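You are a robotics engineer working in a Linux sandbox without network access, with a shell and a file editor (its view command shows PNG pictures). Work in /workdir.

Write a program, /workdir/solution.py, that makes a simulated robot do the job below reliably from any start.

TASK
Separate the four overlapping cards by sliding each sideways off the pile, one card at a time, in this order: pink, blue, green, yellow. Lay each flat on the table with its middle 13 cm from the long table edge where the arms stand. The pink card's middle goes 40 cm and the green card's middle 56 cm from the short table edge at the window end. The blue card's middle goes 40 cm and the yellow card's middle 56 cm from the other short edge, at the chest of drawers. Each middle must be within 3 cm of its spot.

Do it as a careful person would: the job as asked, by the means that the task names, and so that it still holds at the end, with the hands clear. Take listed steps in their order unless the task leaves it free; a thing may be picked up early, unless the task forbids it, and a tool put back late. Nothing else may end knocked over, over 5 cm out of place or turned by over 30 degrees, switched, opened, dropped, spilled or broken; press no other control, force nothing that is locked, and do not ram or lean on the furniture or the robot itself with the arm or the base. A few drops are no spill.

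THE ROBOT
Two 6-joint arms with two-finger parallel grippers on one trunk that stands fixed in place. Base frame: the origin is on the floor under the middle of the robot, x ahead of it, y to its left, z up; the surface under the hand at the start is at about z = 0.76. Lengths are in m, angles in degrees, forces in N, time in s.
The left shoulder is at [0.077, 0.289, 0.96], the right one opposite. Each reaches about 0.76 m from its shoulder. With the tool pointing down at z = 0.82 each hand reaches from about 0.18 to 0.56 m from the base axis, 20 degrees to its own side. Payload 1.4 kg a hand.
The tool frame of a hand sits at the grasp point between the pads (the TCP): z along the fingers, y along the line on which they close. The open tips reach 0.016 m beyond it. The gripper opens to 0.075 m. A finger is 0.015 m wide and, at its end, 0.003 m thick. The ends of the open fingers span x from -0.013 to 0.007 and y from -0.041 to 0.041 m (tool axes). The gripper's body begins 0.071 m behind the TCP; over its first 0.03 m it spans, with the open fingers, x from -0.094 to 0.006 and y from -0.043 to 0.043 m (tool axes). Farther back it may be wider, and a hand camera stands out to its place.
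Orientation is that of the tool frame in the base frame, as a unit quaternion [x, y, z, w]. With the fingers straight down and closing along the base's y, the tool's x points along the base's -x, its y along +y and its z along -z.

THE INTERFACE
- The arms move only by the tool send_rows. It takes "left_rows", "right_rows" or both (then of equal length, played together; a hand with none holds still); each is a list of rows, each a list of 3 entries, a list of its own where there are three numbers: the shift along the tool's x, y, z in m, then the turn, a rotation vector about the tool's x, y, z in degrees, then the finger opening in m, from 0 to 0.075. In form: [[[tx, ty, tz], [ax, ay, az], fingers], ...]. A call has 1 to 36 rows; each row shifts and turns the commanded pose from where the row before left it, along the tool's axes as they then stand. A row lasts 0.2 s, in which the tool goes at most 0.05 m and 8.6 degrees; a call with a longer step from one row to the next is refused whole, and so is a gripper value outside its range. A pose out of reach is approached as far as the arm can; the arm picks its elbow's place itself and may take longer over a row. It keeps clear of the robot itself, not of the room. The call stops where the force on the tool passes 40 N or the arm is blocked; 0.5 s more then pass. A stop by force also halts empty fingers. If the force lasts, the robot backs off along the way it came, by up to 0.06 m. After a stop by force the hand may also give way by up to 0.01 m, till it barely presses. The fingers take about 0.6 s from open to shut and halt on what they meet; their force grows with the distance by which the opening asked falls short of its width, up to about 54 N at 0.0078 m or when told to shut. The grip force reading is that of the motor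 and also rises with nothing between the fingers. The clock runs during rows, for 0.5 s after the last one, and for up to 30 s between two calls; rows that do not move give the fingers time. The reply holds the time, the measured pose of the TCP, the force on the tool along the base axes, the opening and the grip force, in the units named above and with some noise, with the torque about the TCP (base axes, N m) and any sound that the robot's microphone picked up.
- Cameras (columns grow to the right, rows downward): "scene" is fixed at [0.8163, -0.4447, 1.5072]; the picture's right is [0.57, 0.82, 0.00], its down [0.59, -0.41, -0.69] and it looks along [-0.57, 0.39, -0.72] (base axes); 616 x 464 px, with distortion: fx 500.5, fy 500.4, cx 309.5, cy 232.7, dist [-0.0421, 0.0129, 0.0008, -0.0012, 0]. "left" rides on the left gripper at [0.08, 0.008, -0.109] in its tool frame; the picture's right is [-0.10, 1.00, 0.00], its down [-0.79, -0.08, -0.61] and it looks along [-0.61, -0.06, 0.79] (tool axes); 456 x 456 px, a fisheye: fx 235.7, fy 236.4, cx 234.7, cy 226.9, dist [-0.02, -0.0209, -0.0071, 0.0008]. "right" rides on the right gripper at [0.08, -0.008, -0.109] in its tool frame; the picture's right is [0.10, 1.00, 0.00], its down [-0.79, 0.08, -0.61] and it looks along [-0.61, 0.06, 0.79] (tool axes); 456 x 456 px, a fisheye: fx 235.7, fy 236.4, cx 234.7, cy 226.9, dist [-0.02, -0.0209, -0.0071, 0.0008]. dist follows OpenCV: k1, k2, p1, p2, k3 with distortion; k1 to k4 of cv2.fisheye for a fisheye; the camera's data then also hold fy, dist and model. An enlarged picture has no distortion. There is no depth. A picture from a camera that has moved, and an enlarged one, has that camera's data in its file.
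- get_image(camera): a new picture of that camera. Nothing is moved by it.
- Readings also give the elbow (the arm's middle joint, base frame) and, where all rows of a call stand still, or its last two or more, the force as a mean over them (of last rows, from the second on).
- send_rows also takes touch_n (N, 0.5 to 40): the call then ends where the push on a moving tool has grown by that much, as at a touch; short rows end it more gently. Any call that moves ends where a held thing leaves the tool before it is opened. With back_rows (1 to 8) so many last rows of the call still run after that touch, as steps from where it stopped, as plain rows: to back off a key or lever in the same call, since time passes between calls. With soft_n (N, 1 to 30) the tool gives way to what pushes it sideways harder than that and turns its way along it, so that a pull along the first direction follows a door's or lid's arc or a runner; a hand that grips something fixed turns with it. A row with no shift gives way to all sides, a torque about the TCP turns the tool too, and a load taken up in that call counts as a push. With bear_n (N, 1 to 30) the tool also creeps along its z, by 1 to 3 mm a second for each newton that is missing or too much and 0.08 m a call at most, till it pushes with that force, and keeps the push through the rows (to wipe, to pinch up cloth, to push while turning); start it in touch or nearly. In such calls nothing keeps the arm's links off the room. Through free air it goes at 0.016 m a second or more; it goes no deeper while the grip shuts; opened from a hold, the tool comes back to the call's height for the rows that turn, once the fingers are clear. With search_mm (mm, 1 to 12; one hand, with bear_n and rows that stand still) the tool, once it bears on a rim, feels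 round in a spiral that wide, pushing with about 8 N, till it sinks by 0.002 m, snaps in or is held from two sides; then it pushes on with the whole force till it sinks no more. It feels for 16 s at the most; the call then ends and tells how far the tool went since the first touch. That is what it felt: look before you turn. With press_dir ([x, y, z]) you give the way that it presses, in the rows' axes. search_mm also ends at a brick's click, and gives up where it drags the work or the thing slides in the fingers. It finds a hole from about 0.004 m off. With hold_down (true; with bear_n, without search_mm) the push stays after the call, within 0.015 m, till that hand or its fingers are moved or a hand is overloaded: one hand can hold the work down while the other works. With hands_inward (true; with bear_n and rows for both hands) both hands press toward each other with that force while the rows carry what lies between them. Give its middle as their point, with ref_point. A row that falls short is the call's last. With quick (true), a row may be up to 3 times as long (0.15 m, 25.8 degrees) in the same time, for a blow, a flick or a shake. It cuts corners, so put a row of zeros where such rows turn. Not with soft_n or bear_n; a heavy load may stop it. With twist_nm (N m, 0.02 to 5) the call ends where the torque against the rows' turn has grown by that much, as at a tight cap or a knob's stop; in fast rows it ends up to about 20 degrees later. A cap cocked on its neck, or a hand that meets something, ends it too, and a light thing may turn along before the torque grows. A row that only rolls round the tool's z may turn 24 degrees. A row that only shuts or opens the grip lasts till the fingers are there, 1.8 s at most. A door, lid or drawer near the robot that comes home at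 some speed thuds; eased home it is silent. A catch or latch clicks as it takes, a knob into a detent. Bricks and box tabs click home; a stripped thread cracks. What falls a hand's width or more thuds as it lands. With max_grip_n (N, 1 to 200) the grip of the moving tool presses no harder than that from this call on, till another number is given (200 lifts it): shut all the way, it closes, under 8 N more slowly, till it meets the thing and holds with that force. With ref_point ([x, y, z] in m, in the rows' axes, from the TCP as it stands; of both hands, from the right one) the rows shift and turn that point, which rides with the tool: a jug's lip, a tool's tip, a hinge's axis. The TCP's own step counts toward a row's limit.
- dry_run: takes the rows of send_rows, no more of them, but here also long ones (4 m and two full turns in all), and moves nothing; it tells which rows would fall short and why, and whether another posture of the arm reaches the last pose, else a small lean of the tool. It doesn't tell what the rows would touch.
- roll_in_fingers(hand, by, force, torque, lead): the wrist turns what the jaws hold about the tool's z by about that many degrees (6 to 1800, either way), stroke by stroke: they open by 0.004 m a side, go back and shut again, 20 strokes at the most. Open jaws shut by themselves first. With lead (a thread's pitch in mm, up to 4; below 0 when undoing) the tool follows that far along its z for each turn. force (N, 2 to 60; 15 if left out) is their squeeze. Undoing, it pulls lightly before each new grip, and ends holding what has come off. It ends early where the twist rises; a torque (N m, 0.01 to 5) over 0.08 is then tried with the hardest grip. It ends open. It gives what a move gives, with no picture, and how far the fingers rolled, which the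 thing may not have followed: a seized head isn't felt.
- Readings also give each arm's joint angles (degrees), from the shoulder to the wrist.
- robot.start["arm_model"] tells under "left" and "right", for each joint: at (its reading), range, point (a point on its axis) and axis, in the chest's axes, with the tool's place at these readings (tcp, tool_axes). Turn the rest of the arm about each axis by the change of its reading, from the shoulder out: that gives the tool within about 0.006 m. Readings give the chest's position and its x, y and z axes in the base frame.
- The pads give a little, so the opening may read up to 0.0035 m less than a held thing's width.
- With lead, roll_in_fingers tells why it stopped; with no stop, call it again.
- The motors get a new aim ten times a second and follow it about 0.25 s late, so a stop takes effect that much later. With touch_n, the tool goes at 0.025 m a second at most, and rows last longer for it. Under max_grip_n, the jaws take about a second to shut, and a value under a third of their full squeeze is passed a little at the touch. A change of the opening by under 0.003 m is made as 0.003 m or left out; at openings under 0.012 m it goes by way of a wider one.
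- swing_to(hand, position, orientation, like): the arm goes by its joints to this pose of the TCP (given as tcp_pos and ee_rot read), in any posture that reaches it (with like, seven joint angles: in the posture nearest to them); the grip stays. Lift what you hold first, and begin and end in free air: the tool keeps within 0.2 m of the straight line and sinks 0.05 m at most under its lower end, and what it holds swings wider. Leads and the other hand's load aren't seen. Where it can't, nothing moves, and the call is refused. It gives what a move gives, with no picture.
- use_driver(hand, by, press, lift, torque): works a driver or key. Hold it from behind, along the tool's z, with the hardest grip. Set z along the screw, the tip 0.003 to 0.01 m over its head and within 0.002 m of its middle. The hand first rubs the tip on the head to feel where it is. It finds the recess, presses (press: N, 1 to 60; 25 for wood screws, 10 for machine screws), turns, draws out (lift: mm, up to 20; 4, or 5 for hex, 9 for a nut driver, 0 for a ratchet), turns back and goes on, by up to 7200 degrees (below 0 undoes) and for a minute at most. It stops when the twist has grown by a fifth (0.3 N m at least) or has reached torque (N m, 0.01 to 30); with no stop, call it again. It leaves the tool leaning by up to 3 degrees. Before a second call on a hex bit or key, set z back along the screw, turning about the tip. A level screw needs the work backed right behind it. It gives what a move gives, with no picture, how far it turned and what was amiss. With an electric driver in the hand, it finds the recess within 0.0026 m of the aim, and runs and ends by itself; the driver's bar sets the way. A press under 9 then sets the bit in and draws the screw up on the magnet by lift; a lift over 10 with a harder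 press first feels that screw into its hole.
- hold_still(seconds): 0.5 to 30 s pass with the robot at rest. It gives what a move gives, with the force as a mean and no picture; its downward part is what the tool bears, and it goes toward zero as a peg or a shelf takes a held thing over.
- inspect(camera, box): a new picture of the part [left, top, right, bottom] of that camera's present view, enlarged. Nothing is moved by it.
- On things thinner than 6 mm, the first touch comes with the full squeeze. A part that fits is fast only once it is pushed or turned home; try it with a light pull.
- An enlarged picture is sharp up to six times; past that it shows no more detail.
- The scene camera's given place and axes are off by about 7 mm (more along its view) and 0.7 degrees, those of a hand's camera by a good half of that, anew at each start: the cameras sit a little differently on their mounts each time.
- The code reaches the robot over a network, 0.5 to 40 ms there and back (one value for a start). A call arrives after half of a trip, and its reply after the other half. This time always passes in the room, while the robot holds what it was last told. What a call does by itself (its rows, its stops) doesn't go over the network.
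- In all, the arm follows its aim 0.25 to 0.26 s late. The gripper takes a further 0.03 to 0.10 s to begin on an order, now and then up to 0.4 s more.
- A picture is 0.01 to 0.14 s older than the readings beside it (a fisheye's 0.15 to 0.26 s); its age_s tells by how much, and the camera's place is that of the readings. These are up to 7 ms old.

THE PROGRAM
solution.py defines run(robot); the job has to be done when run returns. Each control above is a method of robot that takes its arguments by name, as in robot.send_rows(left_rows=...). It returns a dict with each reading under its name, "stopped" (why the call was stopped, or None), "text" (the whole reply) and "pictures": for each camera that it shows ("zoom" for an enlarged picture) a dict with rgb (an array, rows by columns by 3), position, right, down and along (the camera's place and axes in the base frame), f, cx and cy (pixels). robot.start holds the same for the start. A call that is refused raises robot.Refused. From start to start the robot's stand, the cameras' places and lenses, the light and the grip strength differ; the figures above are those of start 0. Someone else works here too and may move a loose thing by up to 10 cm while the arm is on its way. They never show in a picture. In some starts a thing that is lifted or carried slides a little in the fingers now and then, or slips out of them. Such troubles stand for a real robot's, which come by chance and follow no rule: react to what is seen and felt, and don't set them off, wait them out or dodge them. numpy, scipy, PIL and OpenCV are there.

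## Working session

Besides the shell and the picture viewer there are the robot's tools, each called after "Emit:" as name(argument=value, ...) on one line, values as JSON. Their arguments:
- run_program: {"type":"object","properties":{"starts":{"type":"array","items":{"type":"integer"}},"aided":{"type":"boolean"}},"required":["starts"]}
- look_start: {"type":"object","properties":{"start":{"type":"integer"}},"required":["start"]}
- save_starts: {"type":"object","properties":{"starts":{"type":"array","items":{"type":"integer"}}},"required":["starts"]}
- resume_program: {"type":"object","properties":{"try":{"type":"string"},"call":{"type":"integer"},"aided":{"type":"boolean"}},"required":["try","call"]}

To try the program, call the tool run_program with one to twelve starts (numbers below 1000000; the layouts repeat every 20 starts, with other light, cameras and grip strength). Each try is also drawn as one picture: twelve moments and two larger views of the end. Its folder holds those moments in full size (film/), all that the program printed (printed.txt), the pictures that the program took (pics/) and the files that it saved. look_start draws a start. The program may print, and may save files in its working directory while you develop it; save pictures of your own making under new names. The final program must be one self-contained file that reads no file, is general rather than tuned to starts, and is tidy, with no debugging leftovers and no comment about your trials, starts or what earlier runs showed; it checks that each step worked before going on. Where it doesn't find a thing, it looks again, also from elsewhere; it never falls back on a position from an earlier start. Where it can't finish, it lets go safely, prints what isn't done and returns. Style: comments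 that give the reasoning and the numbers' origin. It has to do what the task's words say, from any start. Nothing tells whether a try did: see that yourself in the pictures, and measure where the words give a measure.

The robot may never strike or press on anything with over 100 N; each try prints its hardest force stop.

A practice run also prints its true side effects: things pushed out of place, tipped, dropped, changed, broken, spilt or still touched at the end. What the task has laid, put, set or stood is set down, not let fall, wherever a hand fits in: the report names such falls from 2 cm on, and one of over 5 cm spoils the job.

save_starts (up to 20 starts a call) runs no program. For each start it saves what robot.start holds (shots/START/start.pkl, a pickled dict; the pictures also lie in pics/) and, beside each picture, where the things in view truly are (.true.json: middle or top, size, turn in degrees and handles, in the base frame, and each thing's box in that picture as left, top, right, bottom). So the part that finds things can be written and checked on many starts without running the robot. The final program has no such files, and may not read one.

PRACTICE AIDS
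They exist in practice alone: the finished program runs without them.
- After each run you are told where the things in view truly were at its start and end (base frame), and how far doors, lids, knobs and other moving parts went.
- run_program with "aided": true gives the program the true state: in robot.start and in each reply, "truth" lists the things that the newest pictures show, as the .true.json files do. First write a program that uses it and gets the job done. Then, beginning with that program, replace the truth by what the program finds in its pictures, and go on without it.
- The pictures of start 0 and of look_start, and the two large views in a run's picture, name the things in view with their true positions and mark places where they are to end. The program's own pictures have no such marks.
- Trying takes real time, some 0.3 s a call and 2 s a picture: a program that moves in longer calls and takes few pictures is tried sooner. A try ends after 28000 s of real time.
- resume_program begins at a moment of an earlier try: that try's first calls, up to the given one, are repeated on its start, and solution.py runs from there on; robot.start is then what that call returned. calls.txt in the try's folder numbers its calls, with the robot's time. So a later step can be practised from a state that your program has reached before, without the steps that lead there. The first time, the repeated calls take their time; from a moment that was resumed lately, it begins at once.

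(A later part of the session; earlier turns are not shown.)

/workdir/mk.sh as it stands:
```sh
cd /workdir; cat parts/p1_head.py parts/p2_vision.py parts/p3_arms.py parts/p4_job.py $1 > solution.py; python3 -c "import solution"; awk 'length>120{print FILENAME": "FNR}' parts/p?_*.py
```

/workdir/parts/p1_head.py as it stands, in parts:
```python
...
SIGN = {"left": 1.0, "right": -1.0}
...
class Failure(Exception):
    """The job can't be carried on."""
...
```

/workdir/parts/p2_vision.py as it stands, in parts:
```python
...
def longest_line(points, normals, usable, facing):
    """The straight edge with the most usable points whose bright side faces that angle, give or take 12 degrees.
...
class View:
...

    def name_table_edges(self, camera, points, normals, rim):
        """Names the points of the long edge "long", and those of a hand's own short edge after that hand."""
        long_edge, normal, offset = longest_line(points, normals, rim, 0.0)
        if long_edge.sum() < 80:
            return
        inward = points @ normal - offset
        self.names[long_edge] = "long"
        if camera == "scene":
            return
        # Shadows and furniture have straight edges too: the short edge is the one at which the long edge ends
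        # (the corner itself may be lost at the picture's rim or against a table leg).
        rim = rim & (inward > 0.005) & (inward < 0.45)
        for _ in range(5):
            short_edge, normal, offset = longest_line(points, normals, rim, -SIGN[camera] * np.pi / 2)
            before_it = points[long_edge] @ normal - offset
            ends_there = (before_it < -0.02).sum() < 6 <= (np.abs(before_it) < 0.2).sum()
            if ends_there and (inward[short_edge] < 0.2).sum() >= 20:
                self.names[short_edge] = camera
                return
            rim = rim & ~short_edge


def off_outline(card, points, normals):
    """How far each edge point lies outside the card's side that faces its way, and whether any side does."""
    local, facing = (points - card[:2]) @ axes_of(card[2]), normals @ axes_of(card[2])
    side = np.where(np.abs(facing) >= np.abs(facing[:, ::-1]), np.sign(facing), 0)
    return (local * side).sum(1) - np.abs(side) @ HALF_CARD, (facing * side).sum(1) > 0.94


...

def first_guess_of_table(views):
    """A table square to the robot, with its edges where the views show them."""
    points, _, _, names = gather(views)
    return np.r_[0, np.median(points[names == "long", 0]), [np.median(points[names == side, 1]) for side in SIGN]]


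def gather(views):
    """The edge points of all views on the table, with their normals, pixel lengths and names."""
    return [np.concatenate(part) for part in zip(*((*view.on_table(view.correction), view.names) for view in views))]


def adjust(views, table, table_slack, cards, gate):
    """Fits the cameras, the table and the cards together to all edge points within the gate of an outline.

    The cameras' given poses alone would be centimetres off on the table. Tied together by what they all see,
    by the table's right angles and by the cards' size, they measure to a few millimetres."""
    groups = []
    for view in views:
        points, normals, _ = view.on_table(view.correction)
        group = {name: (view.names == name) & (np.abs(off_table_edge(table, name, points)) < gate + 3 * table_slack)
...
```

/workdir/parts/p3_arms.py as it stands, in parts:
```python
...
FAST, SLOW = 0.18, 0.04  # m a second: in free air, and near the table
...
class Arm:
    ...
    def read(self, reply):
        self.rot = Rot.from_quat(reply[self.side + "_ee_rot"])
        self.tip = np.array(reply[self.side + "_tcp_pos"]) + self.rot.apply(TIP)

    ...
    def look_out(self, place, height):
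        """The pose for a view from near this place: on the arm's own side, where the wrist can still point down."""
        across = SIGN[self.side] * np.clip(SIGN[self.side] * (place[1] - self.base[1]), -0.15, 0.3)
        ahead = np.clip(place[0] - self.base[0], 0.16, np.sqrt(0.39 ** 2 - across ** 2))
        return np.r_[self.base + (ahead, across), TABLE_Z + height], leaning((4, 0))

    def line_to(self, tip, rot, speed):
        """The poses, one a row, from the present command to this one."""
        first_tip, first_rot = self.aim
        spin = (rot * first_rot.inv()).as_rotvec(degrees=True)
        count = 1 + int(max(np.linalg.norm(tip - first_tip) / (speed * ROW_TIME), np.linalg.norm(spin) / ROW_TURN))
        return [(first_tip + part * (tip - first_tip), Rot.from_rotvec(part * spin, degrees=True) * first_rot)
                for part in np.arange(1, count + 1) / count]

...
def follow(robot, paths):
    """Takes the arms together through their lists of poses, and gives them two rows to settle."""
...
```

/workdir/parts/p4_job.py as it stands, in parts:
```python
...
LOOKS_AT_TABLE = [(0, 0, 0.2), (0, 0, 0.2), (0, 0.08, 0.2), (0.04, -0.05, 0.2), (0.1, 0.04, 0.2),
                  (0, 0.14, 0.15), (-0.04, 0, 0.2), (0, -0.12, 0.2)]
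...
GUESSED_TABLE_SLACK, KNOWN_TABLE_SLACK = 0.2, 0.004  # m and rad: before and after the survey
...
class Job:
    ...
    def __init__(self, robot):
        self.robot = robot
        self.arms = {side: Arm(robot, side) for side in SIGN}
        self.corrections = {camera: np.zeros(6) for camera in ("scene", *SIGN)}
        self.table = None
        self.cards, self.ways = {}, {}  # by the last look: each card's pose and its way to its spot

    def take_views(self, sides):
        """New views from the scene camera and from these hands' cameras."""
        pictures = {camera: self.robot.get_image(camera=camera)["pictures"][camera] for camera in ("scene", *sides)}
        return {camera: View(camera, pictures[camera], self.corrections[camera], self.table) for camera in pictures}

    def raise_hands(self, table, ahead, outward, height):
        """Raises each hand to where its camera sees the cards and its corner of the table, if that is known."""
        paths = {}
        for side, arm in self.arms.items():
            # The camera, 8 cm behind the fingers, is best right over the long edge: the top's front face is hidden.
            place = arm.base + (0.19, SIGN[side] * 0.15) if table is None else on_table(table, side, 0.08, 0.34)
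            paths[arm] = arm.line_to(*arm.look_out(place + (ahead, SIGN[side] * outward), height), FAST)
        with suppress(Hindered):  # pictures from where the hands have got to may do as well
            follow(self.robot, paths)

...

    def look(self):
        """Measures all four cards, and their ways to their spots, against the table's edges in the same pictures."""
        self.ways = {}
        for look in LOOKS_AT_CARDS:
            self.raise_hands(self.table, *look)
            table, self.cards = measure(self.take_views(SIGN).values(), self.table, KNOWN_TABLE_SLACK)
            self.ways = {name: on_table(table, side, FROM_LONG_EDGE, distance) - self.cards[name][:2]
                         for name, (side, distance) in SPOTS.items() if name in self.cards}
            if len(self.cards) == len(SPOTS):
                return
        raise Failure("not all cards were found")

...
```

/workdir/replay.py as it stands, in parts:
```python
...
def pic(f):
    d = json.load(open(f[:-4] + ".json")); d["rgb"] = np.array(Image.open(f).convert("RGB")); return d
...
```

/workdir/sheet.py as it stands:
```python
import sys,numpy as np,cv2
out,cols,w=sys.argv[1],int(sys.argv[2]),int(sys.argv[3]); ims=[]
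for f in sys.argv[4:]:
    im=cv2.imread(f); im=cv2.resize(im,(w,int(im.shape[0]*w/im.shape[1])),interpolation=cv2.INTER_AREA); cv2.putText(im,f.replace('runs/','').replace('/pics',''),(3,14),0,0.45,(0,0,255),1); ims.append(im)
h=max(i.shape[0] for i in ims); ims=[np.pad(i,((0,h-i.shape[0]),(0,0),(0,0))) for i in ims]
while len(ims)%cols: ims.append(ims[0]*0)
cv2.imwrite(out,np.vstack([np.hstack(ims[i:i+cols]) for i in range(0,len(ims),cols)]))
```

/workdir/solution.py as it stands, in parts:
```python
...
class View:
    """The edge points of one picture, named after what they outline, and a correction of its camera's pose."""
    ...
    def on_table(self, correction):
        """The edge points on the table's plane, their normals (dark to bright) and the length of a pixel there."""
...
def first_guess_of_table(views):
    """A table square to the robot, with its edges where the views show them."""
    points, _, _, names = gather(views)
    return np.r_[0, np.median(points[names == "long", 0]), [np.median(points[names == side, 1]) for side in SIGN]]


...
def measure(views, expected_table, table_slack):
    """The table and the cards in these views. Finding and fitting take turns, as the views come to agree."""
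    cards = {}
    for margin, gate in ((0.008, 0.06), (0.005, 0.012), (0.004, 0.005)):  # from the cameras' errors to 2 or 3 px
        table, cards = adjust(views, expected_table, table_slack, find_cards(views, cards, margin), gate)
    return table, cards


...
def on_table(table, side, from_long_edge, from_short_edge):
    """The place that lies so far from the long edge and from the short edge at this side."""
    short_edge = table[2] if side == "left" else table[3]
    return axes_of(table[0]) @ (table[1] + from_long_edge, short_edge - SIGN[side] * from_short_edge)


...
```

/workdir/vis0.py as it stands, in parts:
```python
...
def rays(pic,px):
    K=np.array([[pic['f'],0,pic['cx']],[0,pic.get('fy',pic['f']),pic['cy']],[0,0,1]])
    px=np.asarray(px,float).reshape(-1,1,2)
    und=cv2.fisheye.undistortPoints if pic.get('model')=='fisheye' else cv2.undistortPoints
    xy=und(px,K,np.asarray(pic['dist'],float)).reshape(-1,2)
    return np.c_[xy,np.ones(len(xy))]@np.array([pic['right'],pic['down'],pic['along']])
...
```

Emit:
run_program(starts=[20,21,22,23,24,25], aided=true)

```text
start 20: the program ran to its end; ended at 255 s after 143 calls; force stops 0; side effects: none; picture: runs/018_start20/film.png
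truly, at the start (base frame, m): blank card middle [0.39, 0.08, 0.76], turned -90.0 degrees; front table strip top [0.395, -0.05, 0.76], turned -90.0 degrees; blank card middle [0.39, -0.175, 0.761], turned -90.0 degrees; blank card middle [0.41, -0.005, 0.761], turned -90.0 degrees; blank card middle [0.41, -0.09, 0.761], turned -90.0 degrees; label strip middle [0.542, -0.487, 0.76], its own corners [[0.545, -0.45, 0.761], [0.53, -0.522, 0.761], [0.539, -0.524, 0.761], [0.554, -0.452, 0.761]], 100% lying open; blending brush middle [0.675, -0.229, 0.772], turned 9.0 degrees; blending brush middle [0.678, -0.294, 0.772], turned -1.0 degrees; label strip middle [0.574, -0.502, 0.761], its own corners [[0.565, -0.468, 0.762], [0.574, -0.537, 0.762], [0.583, -0.536, 0.762], [0.574, -0.467, 0.762]], 100% lying open; blending brush middle [0.687, -0.26, 0.772], turned -5.0 degrees; blending brush middle [0.676, -0.323, 0.772], turned 1.0 degrees; label strip middle [0.602, -0.491, 0.761], its own corners [[0.603, -0.456, 0.762], [0.592, -0.525, 0.763], [0.601, -0.526, 0.763], [0.612, -0.457, 0.762]], 100% lying open; blending brush middle [0.679, -0.353, 0.772], turned 5.0 degrees; blending brush middle [0.672, -0.379, 0.772], turned 4.0 degrees
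truly, at the end (base frame, m): blank card middle [0.389, 0.324, 0.76], turned -89.0 degrees; front table strip top [0.395, -0.05, 0.76], turned -90.0 degrees; blank card middle [0.398, -0.431, 0.76], turned -95.0 degrees; blank card middle [0.386, 0.173, 0.76], turned -86.0 degrees; blank card middle [0.395, -0.271, 0.76], turned -97.0 degrees; label strip middle [0.542, -0.487, 0.76], its own corners [[0.545, -0.45, 0.761], [0.53, -0.522, 0.761], [0.539, -0.524, 0.761], [0.554, -0.452, 0.761]], 100% lying open; label strip middle [0.574, -0.502, 0.761], its own corners [[0.565, -0.468, 0.762], [0.574, -0.537, 0.762], [0.583, -0.536, 0.762], [0.574, -0.467, 0.762]], 100% lying open; label strip middle [0.602, -0.491, 0.761], its own corners [[0.603, -0.456, 0.762], [0.592, -0.525, 0.763], [0.601, -0.526, 0.763], [0.612, -0.457, 0.762]], 100% lying open; adhesive clip middle [0.581, -0.648, 0.765], turned -10.0 degrees; loose clip tongue middle [0.607, -0.617, 0.771], turned to -0.0 degrees (shut 0.0, open 28.0); label strip middle [0.63, -0.513, 0.76], its own corners [[0.616, -0.478, 0.761], [0.635, -0.551, 0.761], [0.643, -0.548, 0.761], [0.625, -0.476, 0.761]], 100% lying open; adhesive clip middle [0.607, -0.618, 0.765], turned -78.0 degrees; clip tray middle [0.595, -0.65, 0.768], turned -90.0 degrees; blank card middle [0.65, 0.465, 0.76], turned -86.0 degrees; label strip middle [0.662, -0.506, 0.761], its own corners [[0.641, -0.475, 0.761], [0.675, -0.542, 0.761], [0.683, -0.537, 0.761], [0.649, -0.471, 0.761]], 100% lying open; blending brush middle [0.672, -0.379, 0.772], turned 4.0 degrees
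truly, parts that move: loose clip tongue turns from 0 (shut) to 28 (open) degrees: -0 at the start, -0 to -0 on the way, -0 at the end; loose clip tongue turns from 0 (shut) to 28 (open) degrees: -0 at the start, -0 to -0 on the way, -0 at the end; loose clip tongue turns from 0 (shut) to 28 (open) degrees: -0 at the start, -0 to -0 on the way, -0 at the end; loose clip tongue turns from 0 (shut) to 28 (open) degrees: -0 at the start, -0 to -0 on the way, -0 at the end
DISPLACE at 2 blue -2 -49
A stroke on the blue card was broken off: the blue card has been moved
Done: the pink card is 0.9 cm from its spot.
Done: the blue card is 0.5 cm from its spot.
Done: the green card is 0.9 cm from its spot.
Done: the yellow card is 0.3 cm from its spot.
TRUE ERR p -6 -6|b 3 -1|g -9 3|y 0 -1

start 21: the program ran to its end; ended at 296 s after 157 calls; force stops 0; side effects: none; picture: runs/018_start21/film.png
truly, at the start (base frame, m): blank card middle [0.39, 0.23, 0.76], turned -90.0 degrees; front table strip top [0.395, 0.1, 0.76], turned -90.0 degrees; blank card middle [0.39, -0.025, 0.761], turned -90.0 degrees; blank card middle [0.41, 0.145, 0.761], turned -90.0 degrees; blank card middle [0.41, 0.06, 0.761], turned -90.0 degrees
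truly, at the end (base frame, m): blank card middle [0.393, 0.475, 0.76], turned -87.0 degrees; front table strip top [0.395, 0.1, 0.76], turned -90.0 degrees; blank card middle [0.393, -0.276, 0.76], turned -93.0 degrees; blank card middle [0.39, 0.315, 0.76], turned -86.0 degrees; blank card middle [0.392, -0.117, 0.76], turned -91.0 degrees; label strip middle [0.542, -0.337, 0.76], its own corners [[0.545, -0.3, 0.761], [0.53, -0.372, 0.761], [0.539, -0.374, 0.761], [0.554, -0.302, 0.761]], 100% lying open; label strip middle [0.574, -0.352, 0.761], its own corners [[0.565, -0.318, 0.762], [0.574, -0.387, 0.762], [0.583, -0.386, 0.762], [0.574, -0.317, 0.762]], 100% lying open; label strip middle [0.602, -0.341, 0.761], its own corners [[0.603, -0.306, 0.762], [0.592, -0.375, 0.763], [0.601, -0.376, 0.763], [0.612, -0.307, 0.762]], 100% lying open; adhesive clip middle [0.581, -0.498, 0.765], turned -10.0 degrees; label strip middle [0.63, -0.363, 0.76], its own corners [[0.616, -0.328, 0.761], [0.635, -0.401, 0.761], [0.643, -0.398, 0.761], [0.625, -0.326, 0.761]], 100% lying open; adhesive clip middle [0.607, -0.468, 0.765], turned -78.0 degrees; clip tray middle [0.595, -0.5, 0.768], turned -90.0 degrees; label strip middle [0.662, -0.356, 0.761], its own corners [[0.641, -0.325, 0.761], [0.675, -0.392, 0.761], [0.683, -0.387, 0.761], [0.649, -0.321, 0.761]], 100% lying open; adhesive clip middle [0.606, -0.53, 0.765], turned -110.0 degrees; blank card middle [0.65, 0.615, 0.76], turned -86.0 degrees; blending brush middle [0.672, -0.229, 0.772], turned 4.0 degrees
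truly, parts that move: fourth lower clip tongue turns from 0 (shut) to 28 (open) degrees: -0 at the start, -0 to -0 on the way, -0 at the end; third lower clip tongue turns from 0 (shut) to 28 (open) degrees: -0 at the start, -0 to -0 on the way, -0 at the end; second lower clip tongue turns from 0 (shut) to 28 (open) degrees: -0 at the start, -0 to -0 on the way, -0 at the end; first lower clip tongue turns from 0 (shut) to 28 (open) degrees: -0 at the start, -0 to -0 on the way, -0 at the end; loose clip tongue turns from 0 (shut) to 28 (open) degrees: -0 at the start, -0 to -0 on the way, -0 at the end; loose clip tongue turns from 0 (shut) to 28 (open) degrees: -0 at the start, -0 to -0 on the way, -0 at the end; loose clip tongue turns from 0 (shut) to 28 (open) degrees: -0 at the start, -0 to -0 on the way, -0 at the end; loose clip tongue turns from 0 (shut) to 28 (open) degrees: -0 at the start, -0 to -0 on the way, -0 at the end
DISPLACE at 2 blue -26 -63
A stroke on the blue card was broken off: the blue card has been moved
DISPLACE at 5 green -11 40
A stroke on the green card was broken off: the green card has been moved
Done: the pink card is 0.5 cm from its spot.
Done: the blue card is 0.3 cm from its spot.
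Done: the green card is 0.7 cm from its spot.
Done: the yellow card is 0.5 cm from its spot.
TRUE ERR p -2 -5|b -2 4|g -5 -5|y -3 3

start 22: the program ran to its end; ended at 370 s after 196 calls; force stops 0; side effects: none; picture: runs/018_start22/film.png
truly, at the start (base frame, m): blank card middle [0.34, 0.13, 0.76], turned -90.0 degrees; front table strip top [0.345, 0.0, 0.76], turned -90.0 degrees; blank card middle [0.34, -0.125, 0.761], turned -90.0 degrees; blank card middle [0.36, 0.045, 0.761], turned -90.0 degrees; blank card middle [0.36, -0.04, 0.761], turned -90.0 degrees; label strip middle [0.492, -0.437, 0.76], its own corners [[0.495, -0.4, 0.761], [0.48, -0.472, 0.761], [0.489, -0.474, 0.761], [0.504, -0.402, 0.761]], 100% lying open; blending brush middle [0.625, -0.179, 0.772], turned 9.0 degrees; blending brush middle [0.628, -0.244, 0.772], turned -1.0 degrees; blending brush middle [0.626, -0.273, 0.772], turned 1.0 degrees; blending brush middle [0.637, -0.21, 0.772], turned -5.0 degrees; blending brush middle [0.629, -0.303, 0.772], turned 5.0 degrees; label strip middle [0.524, -0.452, 0.761], its own corners [[0.515, -0.418, 0.762], [0.524, -0.487, 0.762], [0.533, -0.486, 0.762], [0.524, -0.417, 0.762]], 100% lying open; blending brush middle [0.622, -0.329, 0.772], turned 4.0 degrees; label strip middle [0.552, -0.441, 0.761], its own corners [[0.553, -0.406, 0.762], [0.542, -0.475, 0.763], [0.551, -0.476, 0.763], [0.562, -0.407, 0.762]], 100% lying open; blending brush middle [0.644, -0.353, 0.772], turned 7.0 degrees; blending brush middle [0.666, 0.276, 0.772], turned -11.0 degrees
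truly, at the end (base frame, m): blank card middle [0.347, 0.379, 0.76], turned -89.0 degrees; front table strip top [0.345, 0.0, 0.76], turned -90.0 degrees; blank card middle [0.345, -0.38, 0.76], turned -80.0 degrees; blank card middle [0.343, 0.221, 0.76], turned -71.0 degrees; blank card middle [0.338, -0.221, 0.76], turned -81.0 degrees; label strip middle [0.492, -0.437, 0.76], its own corners [[0.495, -0.4, 0.761], [0.48, -0.472, 0.761], [0.489, -0.474, 0.761], [0.504, -0.402, 0.761]], 100% lying open; label strip middle [0.524, -0.452, 0.761], its own corners [[0.515, -0.418, 0.762], [0.524, -0.487, 0.762], [0.533, -0.486, 0.762], [0.524, -0.417, 0.762]], 100% lying open; label strip middle [0.552, -0.441, 0.761], its own corners [[0.553, -0.406, 0.762], [0.542, -0.475, 0.763], [0.551, -0.476, 0.763], [0.562, -0.407, 0.762]], 100% lying open; adhesive clip middle [0.531, -0.598, 0.765], turned -10.0 degrees; loose clip tongue middle [0.557, -0.567, 0.771], turned to -0.0 degrees (shut 0.0, open 28.0); label strip middle [0.58, -0.463, 0.76], its own corners [[0.566, -0.428, 0.761], [0.585, -0.501, 0.761], [0.593, -0.498, 0.761], [0.575, -0.426, 0.761]], 100% lying open; adhesive clip middle [0.557, -0.568, 0.765], turned -78.0 degrees; clip tray middle [0.545, -0.6, 0.768], turned -90.0 degrees; blank card middle [0.6, 0.515, 0.76], turned -86.0 degrees; adhesive clip middle [0.562, -0.601, 0.765], turned 5.0 degrees; label strip middle [0.612, -0.456, 0.761], its own corners [[0.591, -0.425, 0.761], [0.625, -0.492, 0.761], [0.633, -0.487, 0.761], [0.599, -0.421, 0.761]], 100% lying open
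truly, parts that move: loose clip tongue turns from 0 (shut) to 28 (open) degrees: -0 at the start, -0 to -0 on the way, -0 at the end; loose clip tongue turns from 0 (shut) to 28 (open) degrees: -0 at the start, -0 to -0 on the way, -0 at the end; loose clip tongue turns from 0 (shut) to 28 (open) degrees: -0 at the start, -0 to -0 on the way, -0 at the end; fourth lower clip tongue turns from 0 (shut) to 28 (open) degrees: -0 at the start, -0 to -0 on the way, -0 at the end; third lower clip tongue turns from 0 (shut) to 28 (open) degrees: -0 at the start, -0 to -0 on the way, -0 at the end; fifth lower clip tongue turns from 0 (shut) to 28 (open) degrees: -0 at the start, -0 to -0 on the way, -0 at the end; sixth lower clip tongue turns from 0 (shut) to 28 (open) degrees: -0 at the start, -0 to -0 on the way, -0 at the end; second lower clip tongue turns from 0 (shut) to 28 (open) degrees: -0 at the start, -0 to -0 on the way, -0 at the end
DISPLACE at 2 yellow -36 -25
A stroke on the blue card was broken off: the blue card has been moved
DISPLACE at 6 green 34 67
A stroke on the green card was broken off: the green card has been moved
Done: the pink card is 0.2 cm from its spot.
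Done: the blue card is 0.2 cm from its spot.
Done: the green card is 0.2 cm from its spot.
Done: the yellow card is 0.7 cm from its spot.
TRUE ERR p 2 -1|b 0 0|g -2 1|y -7 -1

start 23: the program ran to its end; ended at 29 s after 33 calls; force stops 0; side effects: none; picture: runs/018_start23/film.png
truly, at the start (base frame, m): blank card middle [0.44, 0.13, 0.76], turned -90.0 degrees; front table strip top [0.445, 0.0, 0.76], turned -90.0 degrees; blank card middle [0.44, -0.125, 0.761], turned -90.0 degrees; blank card middle [0.46, 0.045, 0.761], turned -90.0 degrees; blank card middle [0.46, -0.04, 0.761], turned -90.0 degrees
truly, at the end (base frame, m): blank card middle [0.44, 0.13, 0.76], turned -90.0 degrees; front table strip top [0.445, 0.0, 0.76], turned -90.0 degrees; blank card middle [0.44, -0.125, 0.761], turned -90.0 degrees; blank card middle [0.46, 0.045, 0.761], turned -90.0 degrees; blank card middle [0.46, -0.04, 0.761], turned -90.0 degrees; label strip middle [0.592, -0.437, 0.76], its own corners [[0.595, -0.4, 0.761], [0.58, -0.472, 0.761], [0.589, -0.474, 0.761], [0.604, -0.402, 0.761]], 100% lying open; label strip middle [0.624, -0.452, 0.761], its own corners [[0.615, -0.418, 0.762], [0.624, -0.487, 0.762], [0.633, -0.486, 0.762], [0.624, -0.417, 0.762]], 100% lying open
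truly, parts that move: loose clip tongue turns from 0 (shut) to 28 (open) degrees: -0 at the start, -0 to -0 on the way, -0 at the end
The job was given up: the table's edges weren't found
Not done: where the pink card lies isn't known.
Not done: where the blue card lies isn't known.
Not done: where the green card lies isn't known.
Not done: where the yellow card lies isn't known.
TRUE ERR p -5 -250|b -5 255|g 15 -175|y 15 180

start 24: the program ran to its end; ended at 344 s after 184 calls; force stops 0; side effects: none; picture: runs/018_start24/film.png
truly, at the start (base frame, m): blank card middle [0.49, 0.13, 0.76], turned -90.0 degrees; front table strip top [0.495, 0.0, 0.76], turned -90.0 degrees; blank card middle [0.49, -0.125, 0.761], turned -90.0 degrees; blank card middle [0.51, 0.045, 0.761], turned -90.0 degrees; blank card middle [0.51, -0.04, 0.761], turned -90.0 degrees
truly, at the end (base frame, m): blank card middle [0.494, 0.381, 0.76], turned -87.0 degrees; front table strip top [0.495, 0.0, 0.76], turned -90.0 degrees; blank card middle [0.497, -0.379, 0.76], turned -93.0 degrees; blank card middle [0.496, 0.222, 0.76], turned -83.0 degrees; blank card middle [0.498, -0.219, 0.76], turned -94.0 degrees; label strip middle [0.642, -0.437, 0.76], its own corners [[0.645, -0.4, 0.761], [0.63, -0.472, 0.761], [0.639, -0.474, 0.761], [0.654, -0.402, 0.761]], 100% lying open; label strip middle [0.674, -0.452, 0.761], its own corners [[0.665, -0.418, 0.762], [0.674, -0.487, 0.762], [0.683, -0.486, 0.762], [0.674, -0.417, 0.762]], 100% lying open; label strip middle [0.702, -0.441, 0.761], its own corners [[0.703, -0.406, 0.762], [0.692, -0.475, 0.763], [0.701, -0.476, 0.763], [0.712, -0.407, 0.762]], 100% lying open; adhesive clip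 middle [0.681, -0.598, 0.765], turned -10.0 degrees; label strip middle [0.73, -0.463, 0.76], its own corners [[0.717, -0.428, 0.761], [0.735, -0.5, 0.761], [0.743, -0.498, 0.761], [0.725, -0.426, 0.761]], 100% lying open; clip tray middle [0.695, -0.6, 0.768], turned -90.0 degrees; blank card middle [0.75, 0.515, 0.76], turned -86.0 degrees; label strip middle [0.762, -0.456, 0.761], its own corners [[0.741, -0.425, 0.761], [0.775, -0.491, 0.761], [0.783, -0.487, 0.761], [0.749, -0.421, 0.761]], 100% lying open; blending brush middle [0.772, -0.329, 0.772], turned 4.0 degrees; label strip middle [0.808, -0.486, 0.761], its own corners [[0.813, -0.453, 0.763], [0.795, -0.516, 0.763], [0.803, -0.519, 0.763], [0.821, -0.456, 0.763]], 100% lying open; blank card middle [0.74, 0.665, 0.76], turned -97.0 degrees
truly, parts that move: first lower clip tongue turns from 0 (shut) to 28 (open) degrees: -0 at the start, -0 to -0 on the way, -0 at the end; second lower clip tongue turns from 0 (shut) to 28 (open) degrees: -0 at the start, -0 to -0 on the way, -0 at the end; third lower clip tongue turns from 0 (shut) to 28 (open) degrees: -0 at the start, -0 to -0 on the way, -0 at the end; fourth lower clip tongue turns from 0 (shut) to 28 (open) degrees: -0 at the start, -0 to -0 on the way, -0 at the end; fifth lower clip tongue turns from 0 (shut) to 28 (open) degrees: -0 at the start, -0 to -0 on the way, -0 at the end; sixth lower clip tongue turns from 0 (shut) to 28 (open) degrees: -0 at the start, -0 to -0 on the way, -0 at the end; loose clip tongue turns from 0 (shut) to 28 (open) degrees: -0 at the start, -0 to -0 on the way, -0 at the end; loose clip tongue turns from 0 (shut) to 28 (open) degrees: -0 at the start, -0 to -0 on the way, -0 at the end
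DISPLACE at 0 pink -33 24
A stroke on the pink card was broken off: the pink card has been moved
DISPLACE at 6 green -60 13
A stroke on the green card was broken off: the green card has been moved
Done: the pink card is 0.1 cm from its spot.
Done: the blue card is 0.4 cm from its spot.
Done: the green card is 0.2 cm from its spot.
Done: the yellow card is 0.5 cm from its spot.
TRUE ERR p -1 1|b 2 1|g 1 2|y 3 1

start 25: the program ran to its end; ended at 249 s after 128 calls; force stops 0; side effects: none; picture: runs/018_start25/film.png
truly, at the start (base frame, m): blank card middle [0.49, 0.18, 0.76], turned -90.0 degrees; front table strip top [0.495, 0.05, 0.76], turned -90.0 degrees; blank card middle [0.49, -0.075, 0.761], turned -90.0 degrees; blank card middle [0.51, 0.095, 0.761], turned -90.0 degrees; blank card middle [0.51, 0.01, 0.761], turned -90.0 degrees
truly, at the end (base frame, m): blank card middle [0.492, 0.431, 0.76], turned -85.0 degrees; front table strip top [0.495, 0.05, 0.76], turned -90.0 degrees; blank card middle [0.492, -0.33, 0.76], turned -110.0 degrees; blank card middle [0.49, 0.269, 0.76], turned -85.0 degrees; blank card middle [0.495, -0.171, 0.76], turned -105.0 degrees; label strip middle [0.642, -0.387, 0.76], its own corners [[0.645, -0.351, 0.761], [0.63, -0.422, 0.761], [0.639, -0.424, 0.761], [0.654, -0.352, 0.761]], 100% lying open; label strip middle [0.674, -0.402, 0.761], its own corners [[0.665, -0.368, 0.762], [0.674, -0.437, 0.762], [0.683, -0.436, 0.762], [0.674, -0.367, 0.762]], 100% lying open; label strip middle [0.702, -0.391, 0.761], its own corners [[0.703, -0.356, 0.762], [0.692, -0.425, 0.763], [0.701, -0.426, 0.763], [0.712, -0.357, 0.762]], 100% lying open; adhesive clip middle [0.681,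 -0.548, 0.765], turned -10.0 degrees; label strip middle [0.73, -0.413, 0.76], its own corners [[0.716, -0.378, 0.761], [0.735, -0.451, 0.761], [0.743, -0.448, 0.761], [0.725, -0.376, 0.761]], 100% lying open; adhesive clip middle [0.707, -0.518, 0.765], turned -78.0 degrees; clip tray middle [0.695, -0.55, 0.768], turned -90.0 degrees; blank card middle [0.75, 0.565, 0.76], turned -86.0 degrees; blending brush middle [0.772, -0.279, 0.772], turned 4.0 degrees; blending brush middle [0.779, -0.253, 0.772], turned 5.0 degrees; blending brush middle [0.794, -0.303, 0.772], turned 7.0 degrees
truly, parts that move: sixth lower clip tongue turns from 0 (shut) to 28 (open) degrees: -0 at the start, -0 to -0 on the way, -0 at the end; fourth lower clip tongue turns from 0 (shut) to 28 (open) degrees: -0 at the start, -0 to -0 on the way, -0 at the end; third lower clip tongue turns from 0 (shut) to 28 (open) degrees: -0 at the start, -0 to -0 on the way, -0 at the end; fifth lower clip tongue turns from 0 (shut) to 28 (open) degrees: -0 at the start, -0 to -0 on the way, -0 at the end; second lower clip tongue turns from 0 (shut) to 28 (open) degrees: -0 at the start, -0 to -0 on the way, -0 at the end; first lower clip tongue turns from 0 (shut) to 28 (open) degrees: -0 at the start, -0 to -0 on the way, -0 at the end; loose clip tongue turns from 0 (shut) to 28 (open) degrees: -0 at the start, -0 to -0 on the way, -0 at the end; loose clip tongue turns from 0 (shut) to 28 (open) degrees: -0 at the start, -0 to -0 on the way, -0 at the end
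DISPLACE at 0 blue 66 -30
Done: the pink card is 0.3 cm from its spot.
Done: the blue card is 0.4 cm from its spot.
Done: the green card is 0.5 cm from its spot.
Done: the yellow card is 0.3 cm from its spot.
TRUE ERR p -3 1|b -3 0|g -5 -1|y 0 -1
```

```bash
cd /workdir && ls runs/018_start23/pics/*.png | wc -l; python3 sheet.py v/a.png 4 400 $(ls runs/018_start23/pics/*left.png | sed -n '2p;4p;5p;7p') $(ls runs/018_start23/pics/*right.png | sed -n '2p;4p;5p;7p') $(ls runs/018_start23/pics/*scene.png | sed -n '2p'); cat show.py
```

```text
27
from ev import *
def show(e,scale=3):
    views,table,cards=redo(e); out=[]
    for (c,pic),v in zip(e['pics'].items(),views):
        # rectified picture of the strip with the named points and the fitted cards
        ys=np.arange(e['mid']-.5,e['mid']+.5,0.0007); xs=np.arange(e['edge']-.02,e['edge']+.27,0.0007)
        P=np.stack(list(np.meshgrid(xs,ys,indexing='ij'))+[np.full((len(xs),len(ys)),TABLE_Z)],-1).reshape(-1,3)
        r=(P-v.position-v.correction[:3])@Rot.from_rotvec(v.correction[3:]).as_matrix()
        m=project(pic,r).reshape(len(xs),len(ys),2).astype(np.float32); m[(r@pic['along']<0.3*np.linalg.norm(r,axis=1)).reshape(m.shape[:2])]=-9
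        im=cv2.remap(pic['rgb'],m,None,cv2.INTER_LINEAR)
        px=lambda p:np.round((p[...,::-1]-(ys[0],xs[0]))/0.0007).astype(int)
        for p,n in zip(px(v.on_table(v.correction)[0]),v.names): cv2.circle(im,tuple(p.tolist()),1,COL[n],-1)
        for n,cd in cards.items(): cv2.polylines(im,[px((np.array([[1,1],[1,-1],[-1,-1],[-1,1]])*HALF_CARD)@axes_of(cd[2]).T+cd[:2])],True,(0,0,0))
        out.append(im)
    print(e['tag'],[(n,I(v)) for n,v in relerr(e,table,cards).items()])
    return np.vstack(out)
if __name__=='__main__':
    e=pickle.load(open(sys.argv[1],'rb'))[int(sys.argv[2])] if len(sys.argv)>2 else shot(sys.argv[1])
    cv2.imwrite('v/a.png',show(e)[...,::-1])
```

View /workdir/v/a.png

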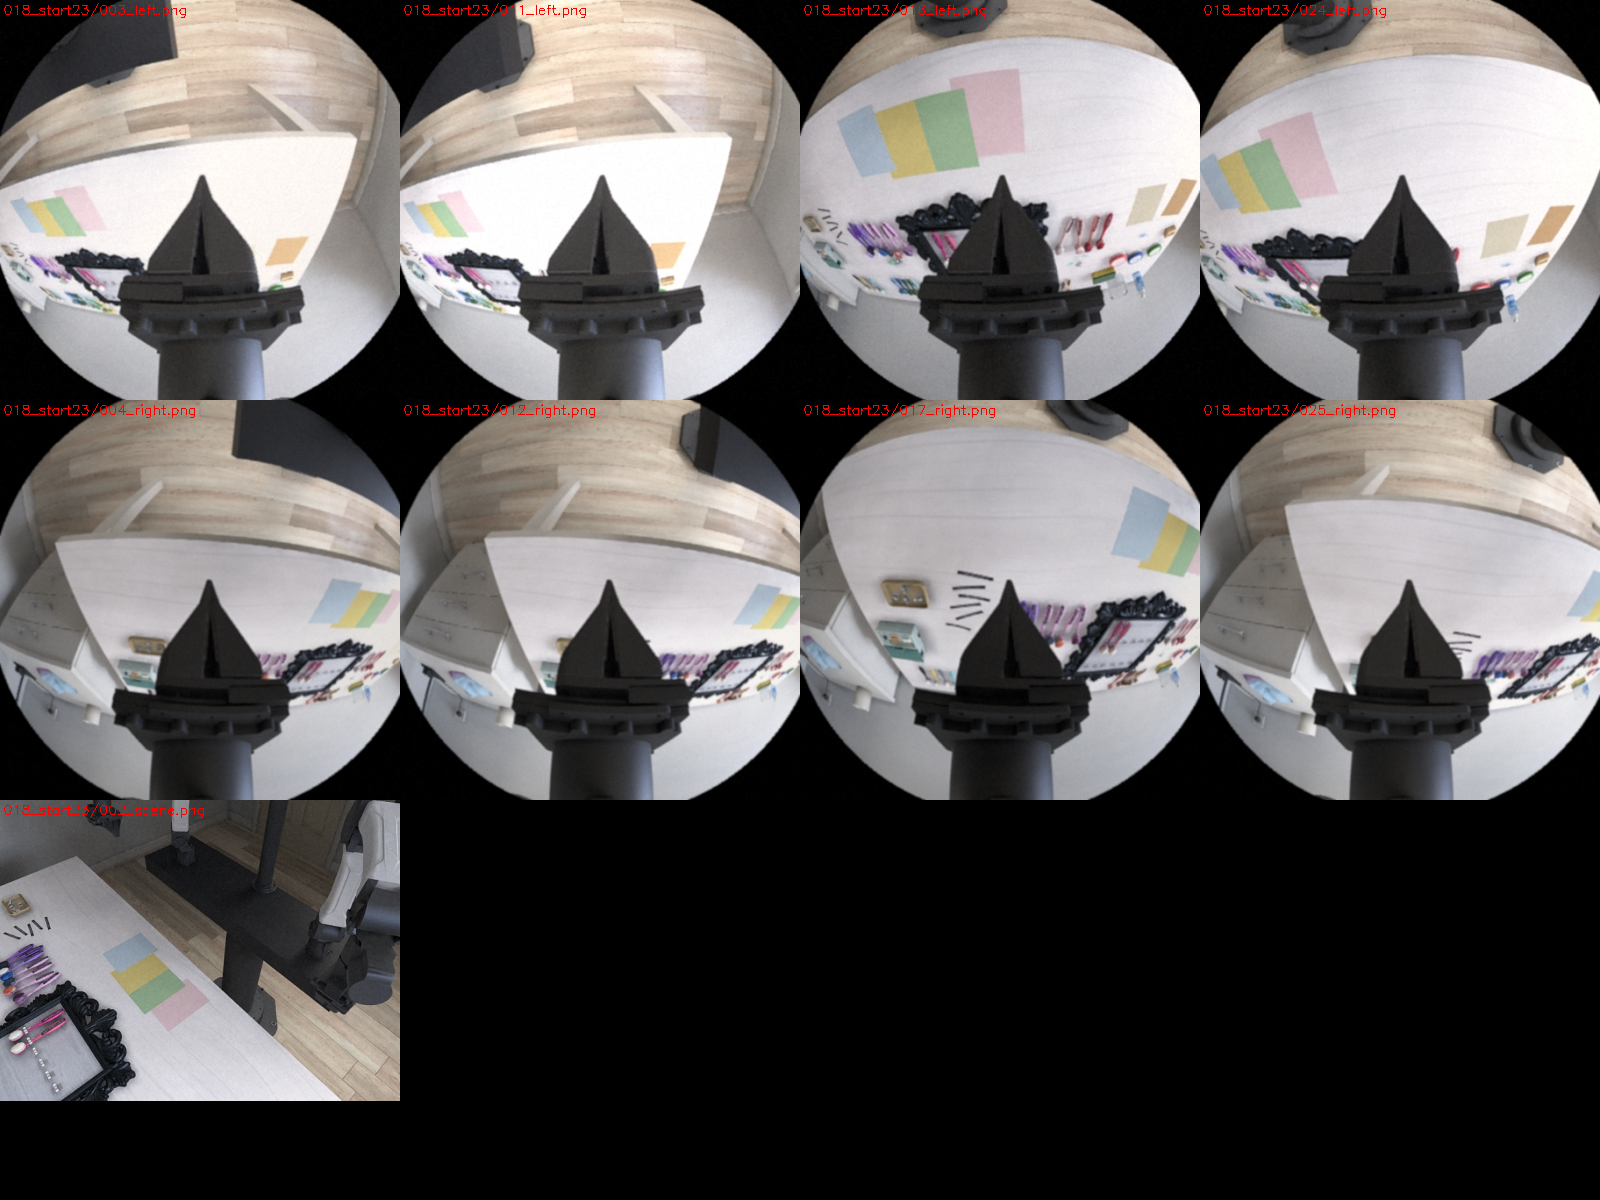

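```bash
cd /workdir && sh mk.sh && cat > sv.py <<'E'
import sys, glob, os, numpy as np, cv2
import solution as S
from replay import pic
COL = dict(long=(255,0,0), left=(0,0,255), right=(0,0,255), pink=(255,0,255), blue=(0,255,255), green=(0,128,0), yellow=(128,64,0))
def groups_of(run):
    fs = sorted(f for f in glob.glob(run + "/pics/*.png") if not os.path.basename(f).startswith("000"))
    groups = []
    for f in fs:
        n, cam = os.path.basename(f)[:-4].split("_")
        if cam == "scene": groups.append({})
        groups[-1][cam] = f
    return groups
def project(p, r):
    c = r @ np.array([p["right"], p["down"], p["along"]]).T
    K = np.array([[p["f"], 0, p["cx"]], [0, p["fy"], p["cy"]], [0, 0, 1]])
    f = cv2.fisheye.projectPoints if p["model"] == "fisheye" else cv2.projectPoints
    return f(c.reshape(-1, 1, 3), np.zeros(3), np.zeros(3), K, np.array(p["dist"], float))[0].reshape(-1, 2)
def draw(p, v):
    im = p["rgb"].copy()
    if len(v.names):
        for q, n in zip(project(p, v.rays[0]), v.names): cv2.circle(im, tuple(np.round(q).astype(int).tolist()), 1, COL[n], -1)
    return im
if __name__ == "__main__":
    ims = {"left": [], "right": []}
    for g in groups_of(sys.argv[1])[:int(sys.argv[2])]:
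        p = {c: pic(f) for c, f in g.items()}
        v = {c: S.View(c, p[c], np.zeros(6), None) for c in p}
        s = ""
        for c in p:
            pts = v[c].on_table(np.zeros(6))[0]
            s += " %s@%s:" % (c, np.round(p[c]["position"][:2], 2)) + "".join(" %s %d %.3f" % (n, (v[c].names == n).sum(), np.median(pts[v[c].names == n, int(n != "long")])) for n in ("long", "left", "right") if n in v[c].names)
            if c != "scene": ims[c].append(draw(p[c], v[c]))
        if all(x in v[x].names for x in S.SIGN):
            s += " -> %s" % np.round(S.measure(v.values(), S.first_guess_of_table(v.values()), 0.2)[0], 3)
        print(s)
    n = len(ims["left"]); rows = []
    for c in ims:
        l = [i[:330] for i in ims[c]]; l += [l[0] * 0] * (-len(l) % 4)
        rows += [np.hstack(l[i:i + 4]) for i in range(0, len(l), 4)]
    cv2.imwrite("v/a.png", np.vstack(rows)[..., ::-1])
E
python3 sv.py runs/018_start23 8; cat runs/018_start23/calls.txt | grep send
```

```text
 scene@[0.69 0.53]: long 649 0.310 left@[0.16 0.46]: long 295 0.321 right@[ 0.16 -0.45]: long 399 0.307 right 170 -0.750
 scene@[0.69 0.53]: long 644 0.310 left@[0.16 0.46]: long 293 0.321 right@[ 0.16 -0.45]: long 402 0.307 right 174 -0.750
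 scene@[0.69 0.53]: long 656 0.310 left@[0.16 0.54]: long 214 0.323 left 22 0.495 right@[ 0.16 -0.54]: long 368 0.310 right 162 -0.752 -> [ 0.007  0.319  0.5   -0.778]
 scene@[0.69 0.53]: long 459 0.310 left@[0.33 0.16]: long 436 0.312 right@[ 0.35 -0.39]: long 241 0.311 right 156 -0.770
 scene@[0.69 0.53]: long 463 0.310 left@[0.35 0.21]: long 428 0.313 right@[ 0.32 -0.48]: long 164 0.314 right 199 -0.765
 scene@[0.69 0.53]: long 526 0.310 left@[0.31 0.31]: long 391 0.314 right@[ 0.24 -0.58]: long 376 0.313 right 198 -0.760
 scene@[0.69 0.53]: long 641 0.310 left@[0.27 0.17]: long 475 0.312 right@[ 0.28 -0.44]: long 413 0.309 right 193 -0.764
 scene@[0.69 0.53]: long 511 0.310 left@[0.31 0.16]: long 337 0.313 right@[ 0.31 -0.32]: long 159 0.314 right 135 -0.773
1 3.0 s send_rows
5 4.5 s send_rows
9 6.3 s send_rows
13 17.1 s send_rows
17 19.1 s send_rows
21 21.2 s send_rows
25 23.5 s send_rows
29 25.6 s send_rows
33 28.8 s send_rows
```

View /workdir/v/a.png

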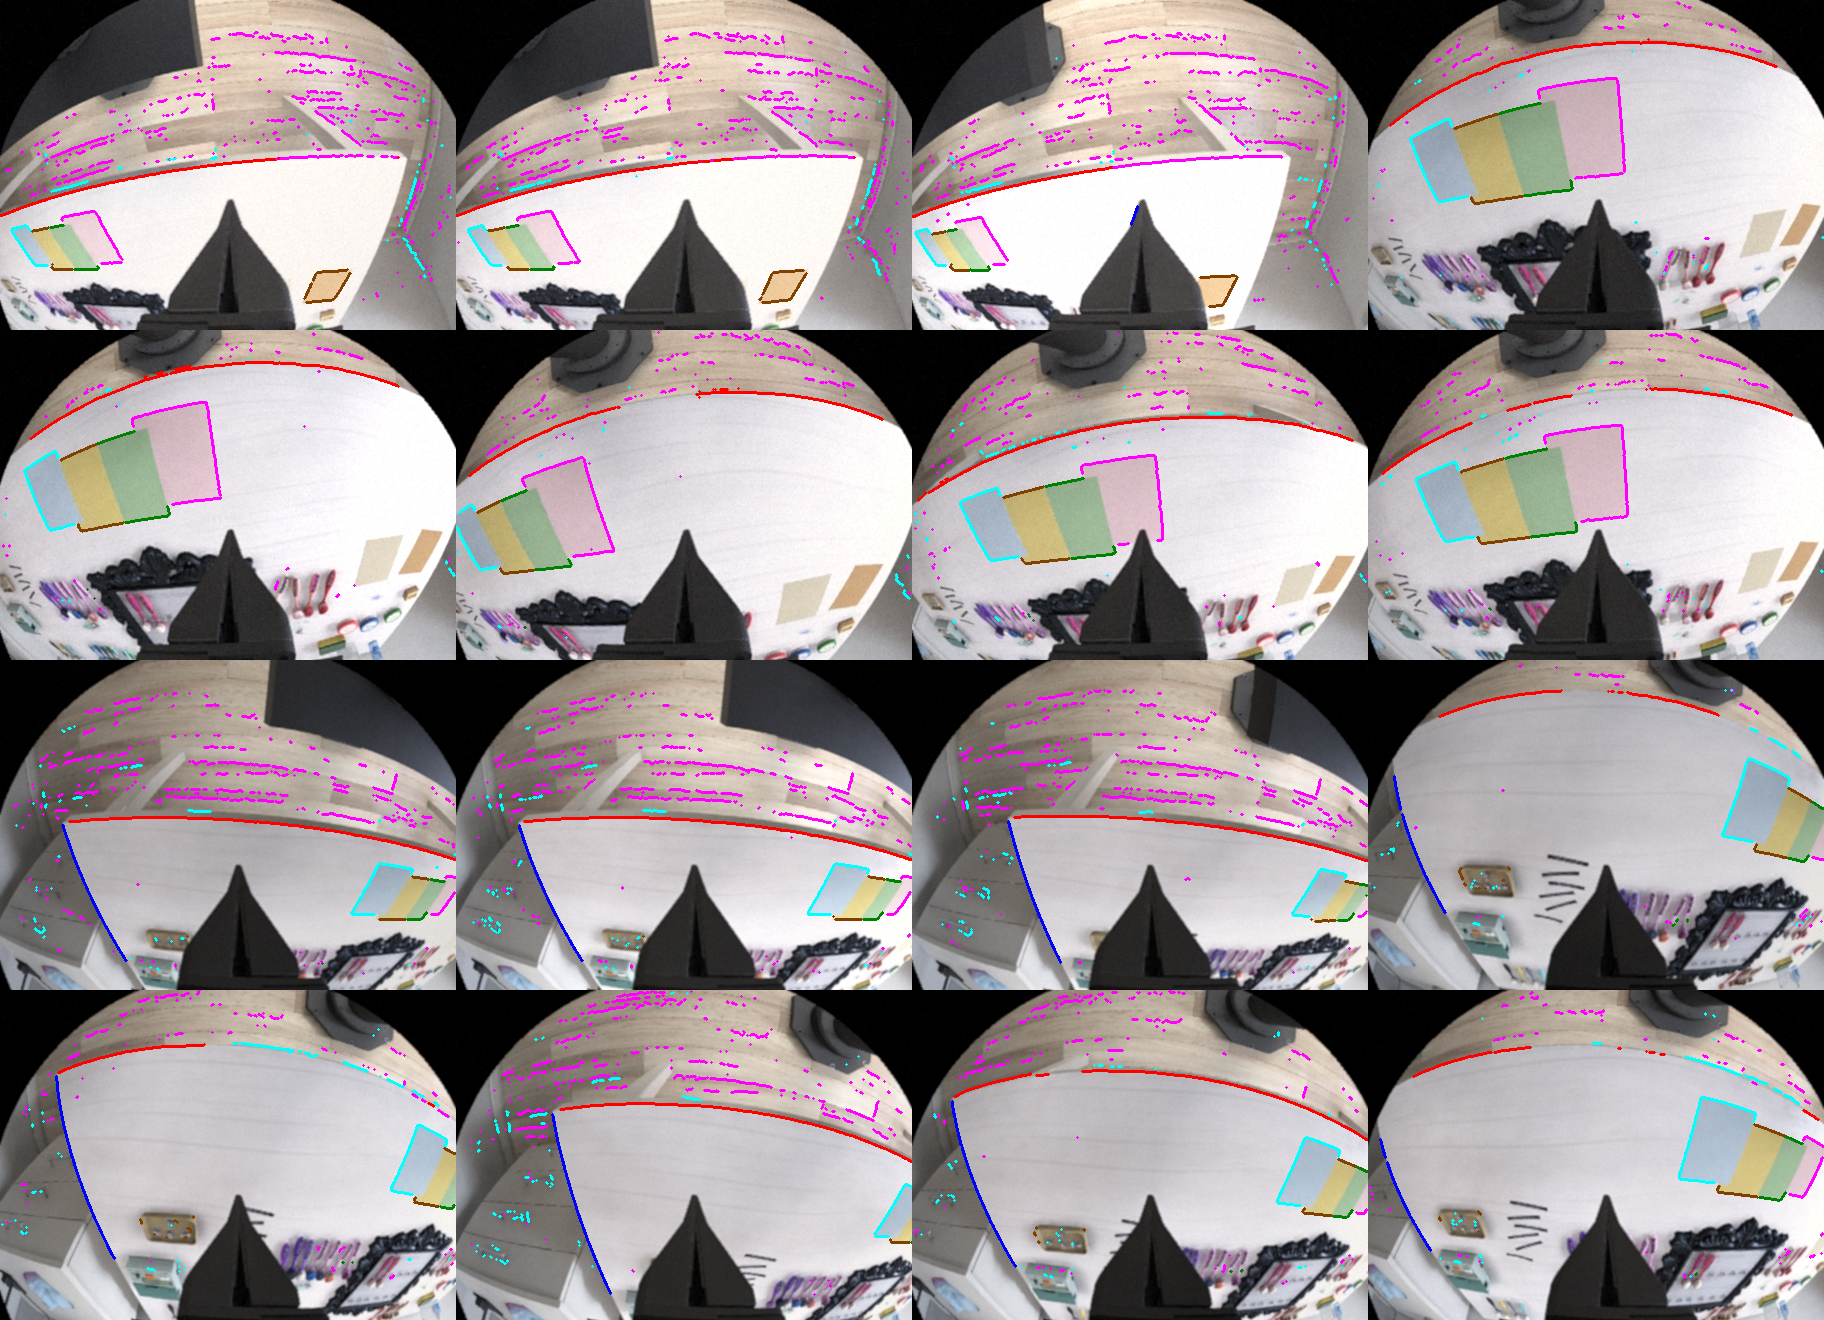

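```bash
cd /workdir && python3 - <<'E'
import re
p='parts/p2_vision.py'; s=open(p).read()
old=s[s.index("    def name_table_edges"):s.index("def off_outline")]
new='''    def name_table_edges(self, camera, points, normals, rim):
        """Names the points of the long edge "long", and those of a hand's own short edge after that hand."""
        long_edge, normal, offset = longest_line(points, normals, rim, 0.0)
        if long_edge.sum() < 80:
            return
        self.names[long_edge] = "long"
        if camera == "scene":
            return
        inward = points @ normal - offset
        in_line = (np.abs(normals @ normal) > 0.97) & (np.abs(inward) < 0.005)  # also where it fades in glare
        # The short edge lies outward of the camera; what faces the same way farther in is the hand's own finger.
        rim = rim & (inward > 0.005) & (inward < 0.45) & (SIGN[camera] * (points[:, 1] - self.position[1]) > 0.03)
        # Shadows and furniture have straight edges too: the short edge is the one at which the long edge ends
        # (the corner itself may be lost at the picture's rim or against a table leg).
        for _ in range(5):
            short_edge, normal, offset = longest_line(points, normals, rim, -SIGN[camera] * np.pi / 2)
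            before_it = points @ normal - offset
            ends_there = (before_it[long_edge] < -0.02).sum() < 6 <= (np.abs(before_it[in_line]) < 0.2).sum()
            if ends_there and (inward[short_edge] < 0.2).sum() >= 20:
                self.names[short_edge] = camera
                return
            rim = rim & ~short_edge


'''
s=s.replace(old,new)
old=s[s.index("def first_guess_of_table"):s.index("def gather")]
s=s.replace(old,"")
s=s.replace('''def adjust(views''','''def rough_edges(views):
    """Where the views show the table's edges, taken as square to the robot: the long one's x, the short ones' y."""
    points, _, _, names = gather(views)
    return {name: np.median(points[names == name, int(name in SIGN)]) for name in ("long", *SIGN) if name in names}


def adjust(views''')
open(p,'w').write(s)

p='parts/p4_job.py'; s=open(p).read()
old=s[s.index("    def raise_hands"):s.index("    def look(self)")]
new='''    def raise_hands(self, ahead, outward, height):
        """Raises each hand to where its camera sees the cards and its corner of the table, as far as that is known."""
        paths = {}
        for side, arm in self.arms.items():
            # The camera, 8 cm behind the fingers, is best right over the long edge: the top's front face is hidden.
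            x = self.edges["long"] + 0.08 if "long" in self.edges else arm.base[0] + 0.19
            y = self.edges[side] - SIGN[side] * 0.33 if side in self.edges else arm.base[1] + SIGN[side] * 0.15
            paths[arm] = arm.line_to(*arm.look_out((x + ahead, y + SIGN[side] * outward), height), FAST)
        with suppress(Hindered):  # pictures from where the hands have got to may do as well
            follow(self.robot, paths)

    def survey(self):
        """Finds the table's long edge and both ends. Two sets of views from different places have to agree on them."""
        views, tables = {}, []
        for look in LOOKS_AT_TABLE:
            self.raise_hands(*look)
            new_views = self.take_views(SIGN)
            self.edges = rough_edges(new_views.values())
            views.update({camera: view for camera, view in new_views.items() if camera in ("scene", *self.edges)})
            if len(views) < len(new_views):
                continue
            table, _ = measure(views.values(), np.r_[0, *rough_edges(views.values()).values()], GUESSED_TABLE_SLACK)
            self.edges = dict(zip(("long", *SIGN), table[1:]))
            if any(np.abs(table - earlier).max() < 0.02 for earlier in tables):
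                self.table = table
                self.corrections = {camera: view.correction for camera, view in views.items()}
                return
            views, tables = {}, tables + [table]
        raise Failure("the table's edges weren't found")

'''
s=s.replace(old,new)
s=s.replace("self.raise_hands(self.table, *","self.raise_hands(*")
s=s.replace('''        self.table = None
''','''        self.table, self.edges = None, {}  # as surveyed; and as last seen, to choose where to look from
''')
open(p,'w').write(s)
E
sh mk.sh; grep -n "first_guess" *.py parts/*.py | grep -v good_v1
```

```text
ev.py:31:        if all(any(n in v.names for v in views) for n in SIGN): t,sl=first_guess_of_table(views),0.2
replay.py:28:                    table, _ = S.measure(v.values(), S.first_guess_of_table(v.values()), 0.2); corr = {c: v[c].correction for c in v}
sv.py:34:            s += " -> %s" % np.round(S.measure(v.values(), S.first_guess_of_table(v.values()), 0.2)[0], 3)
```

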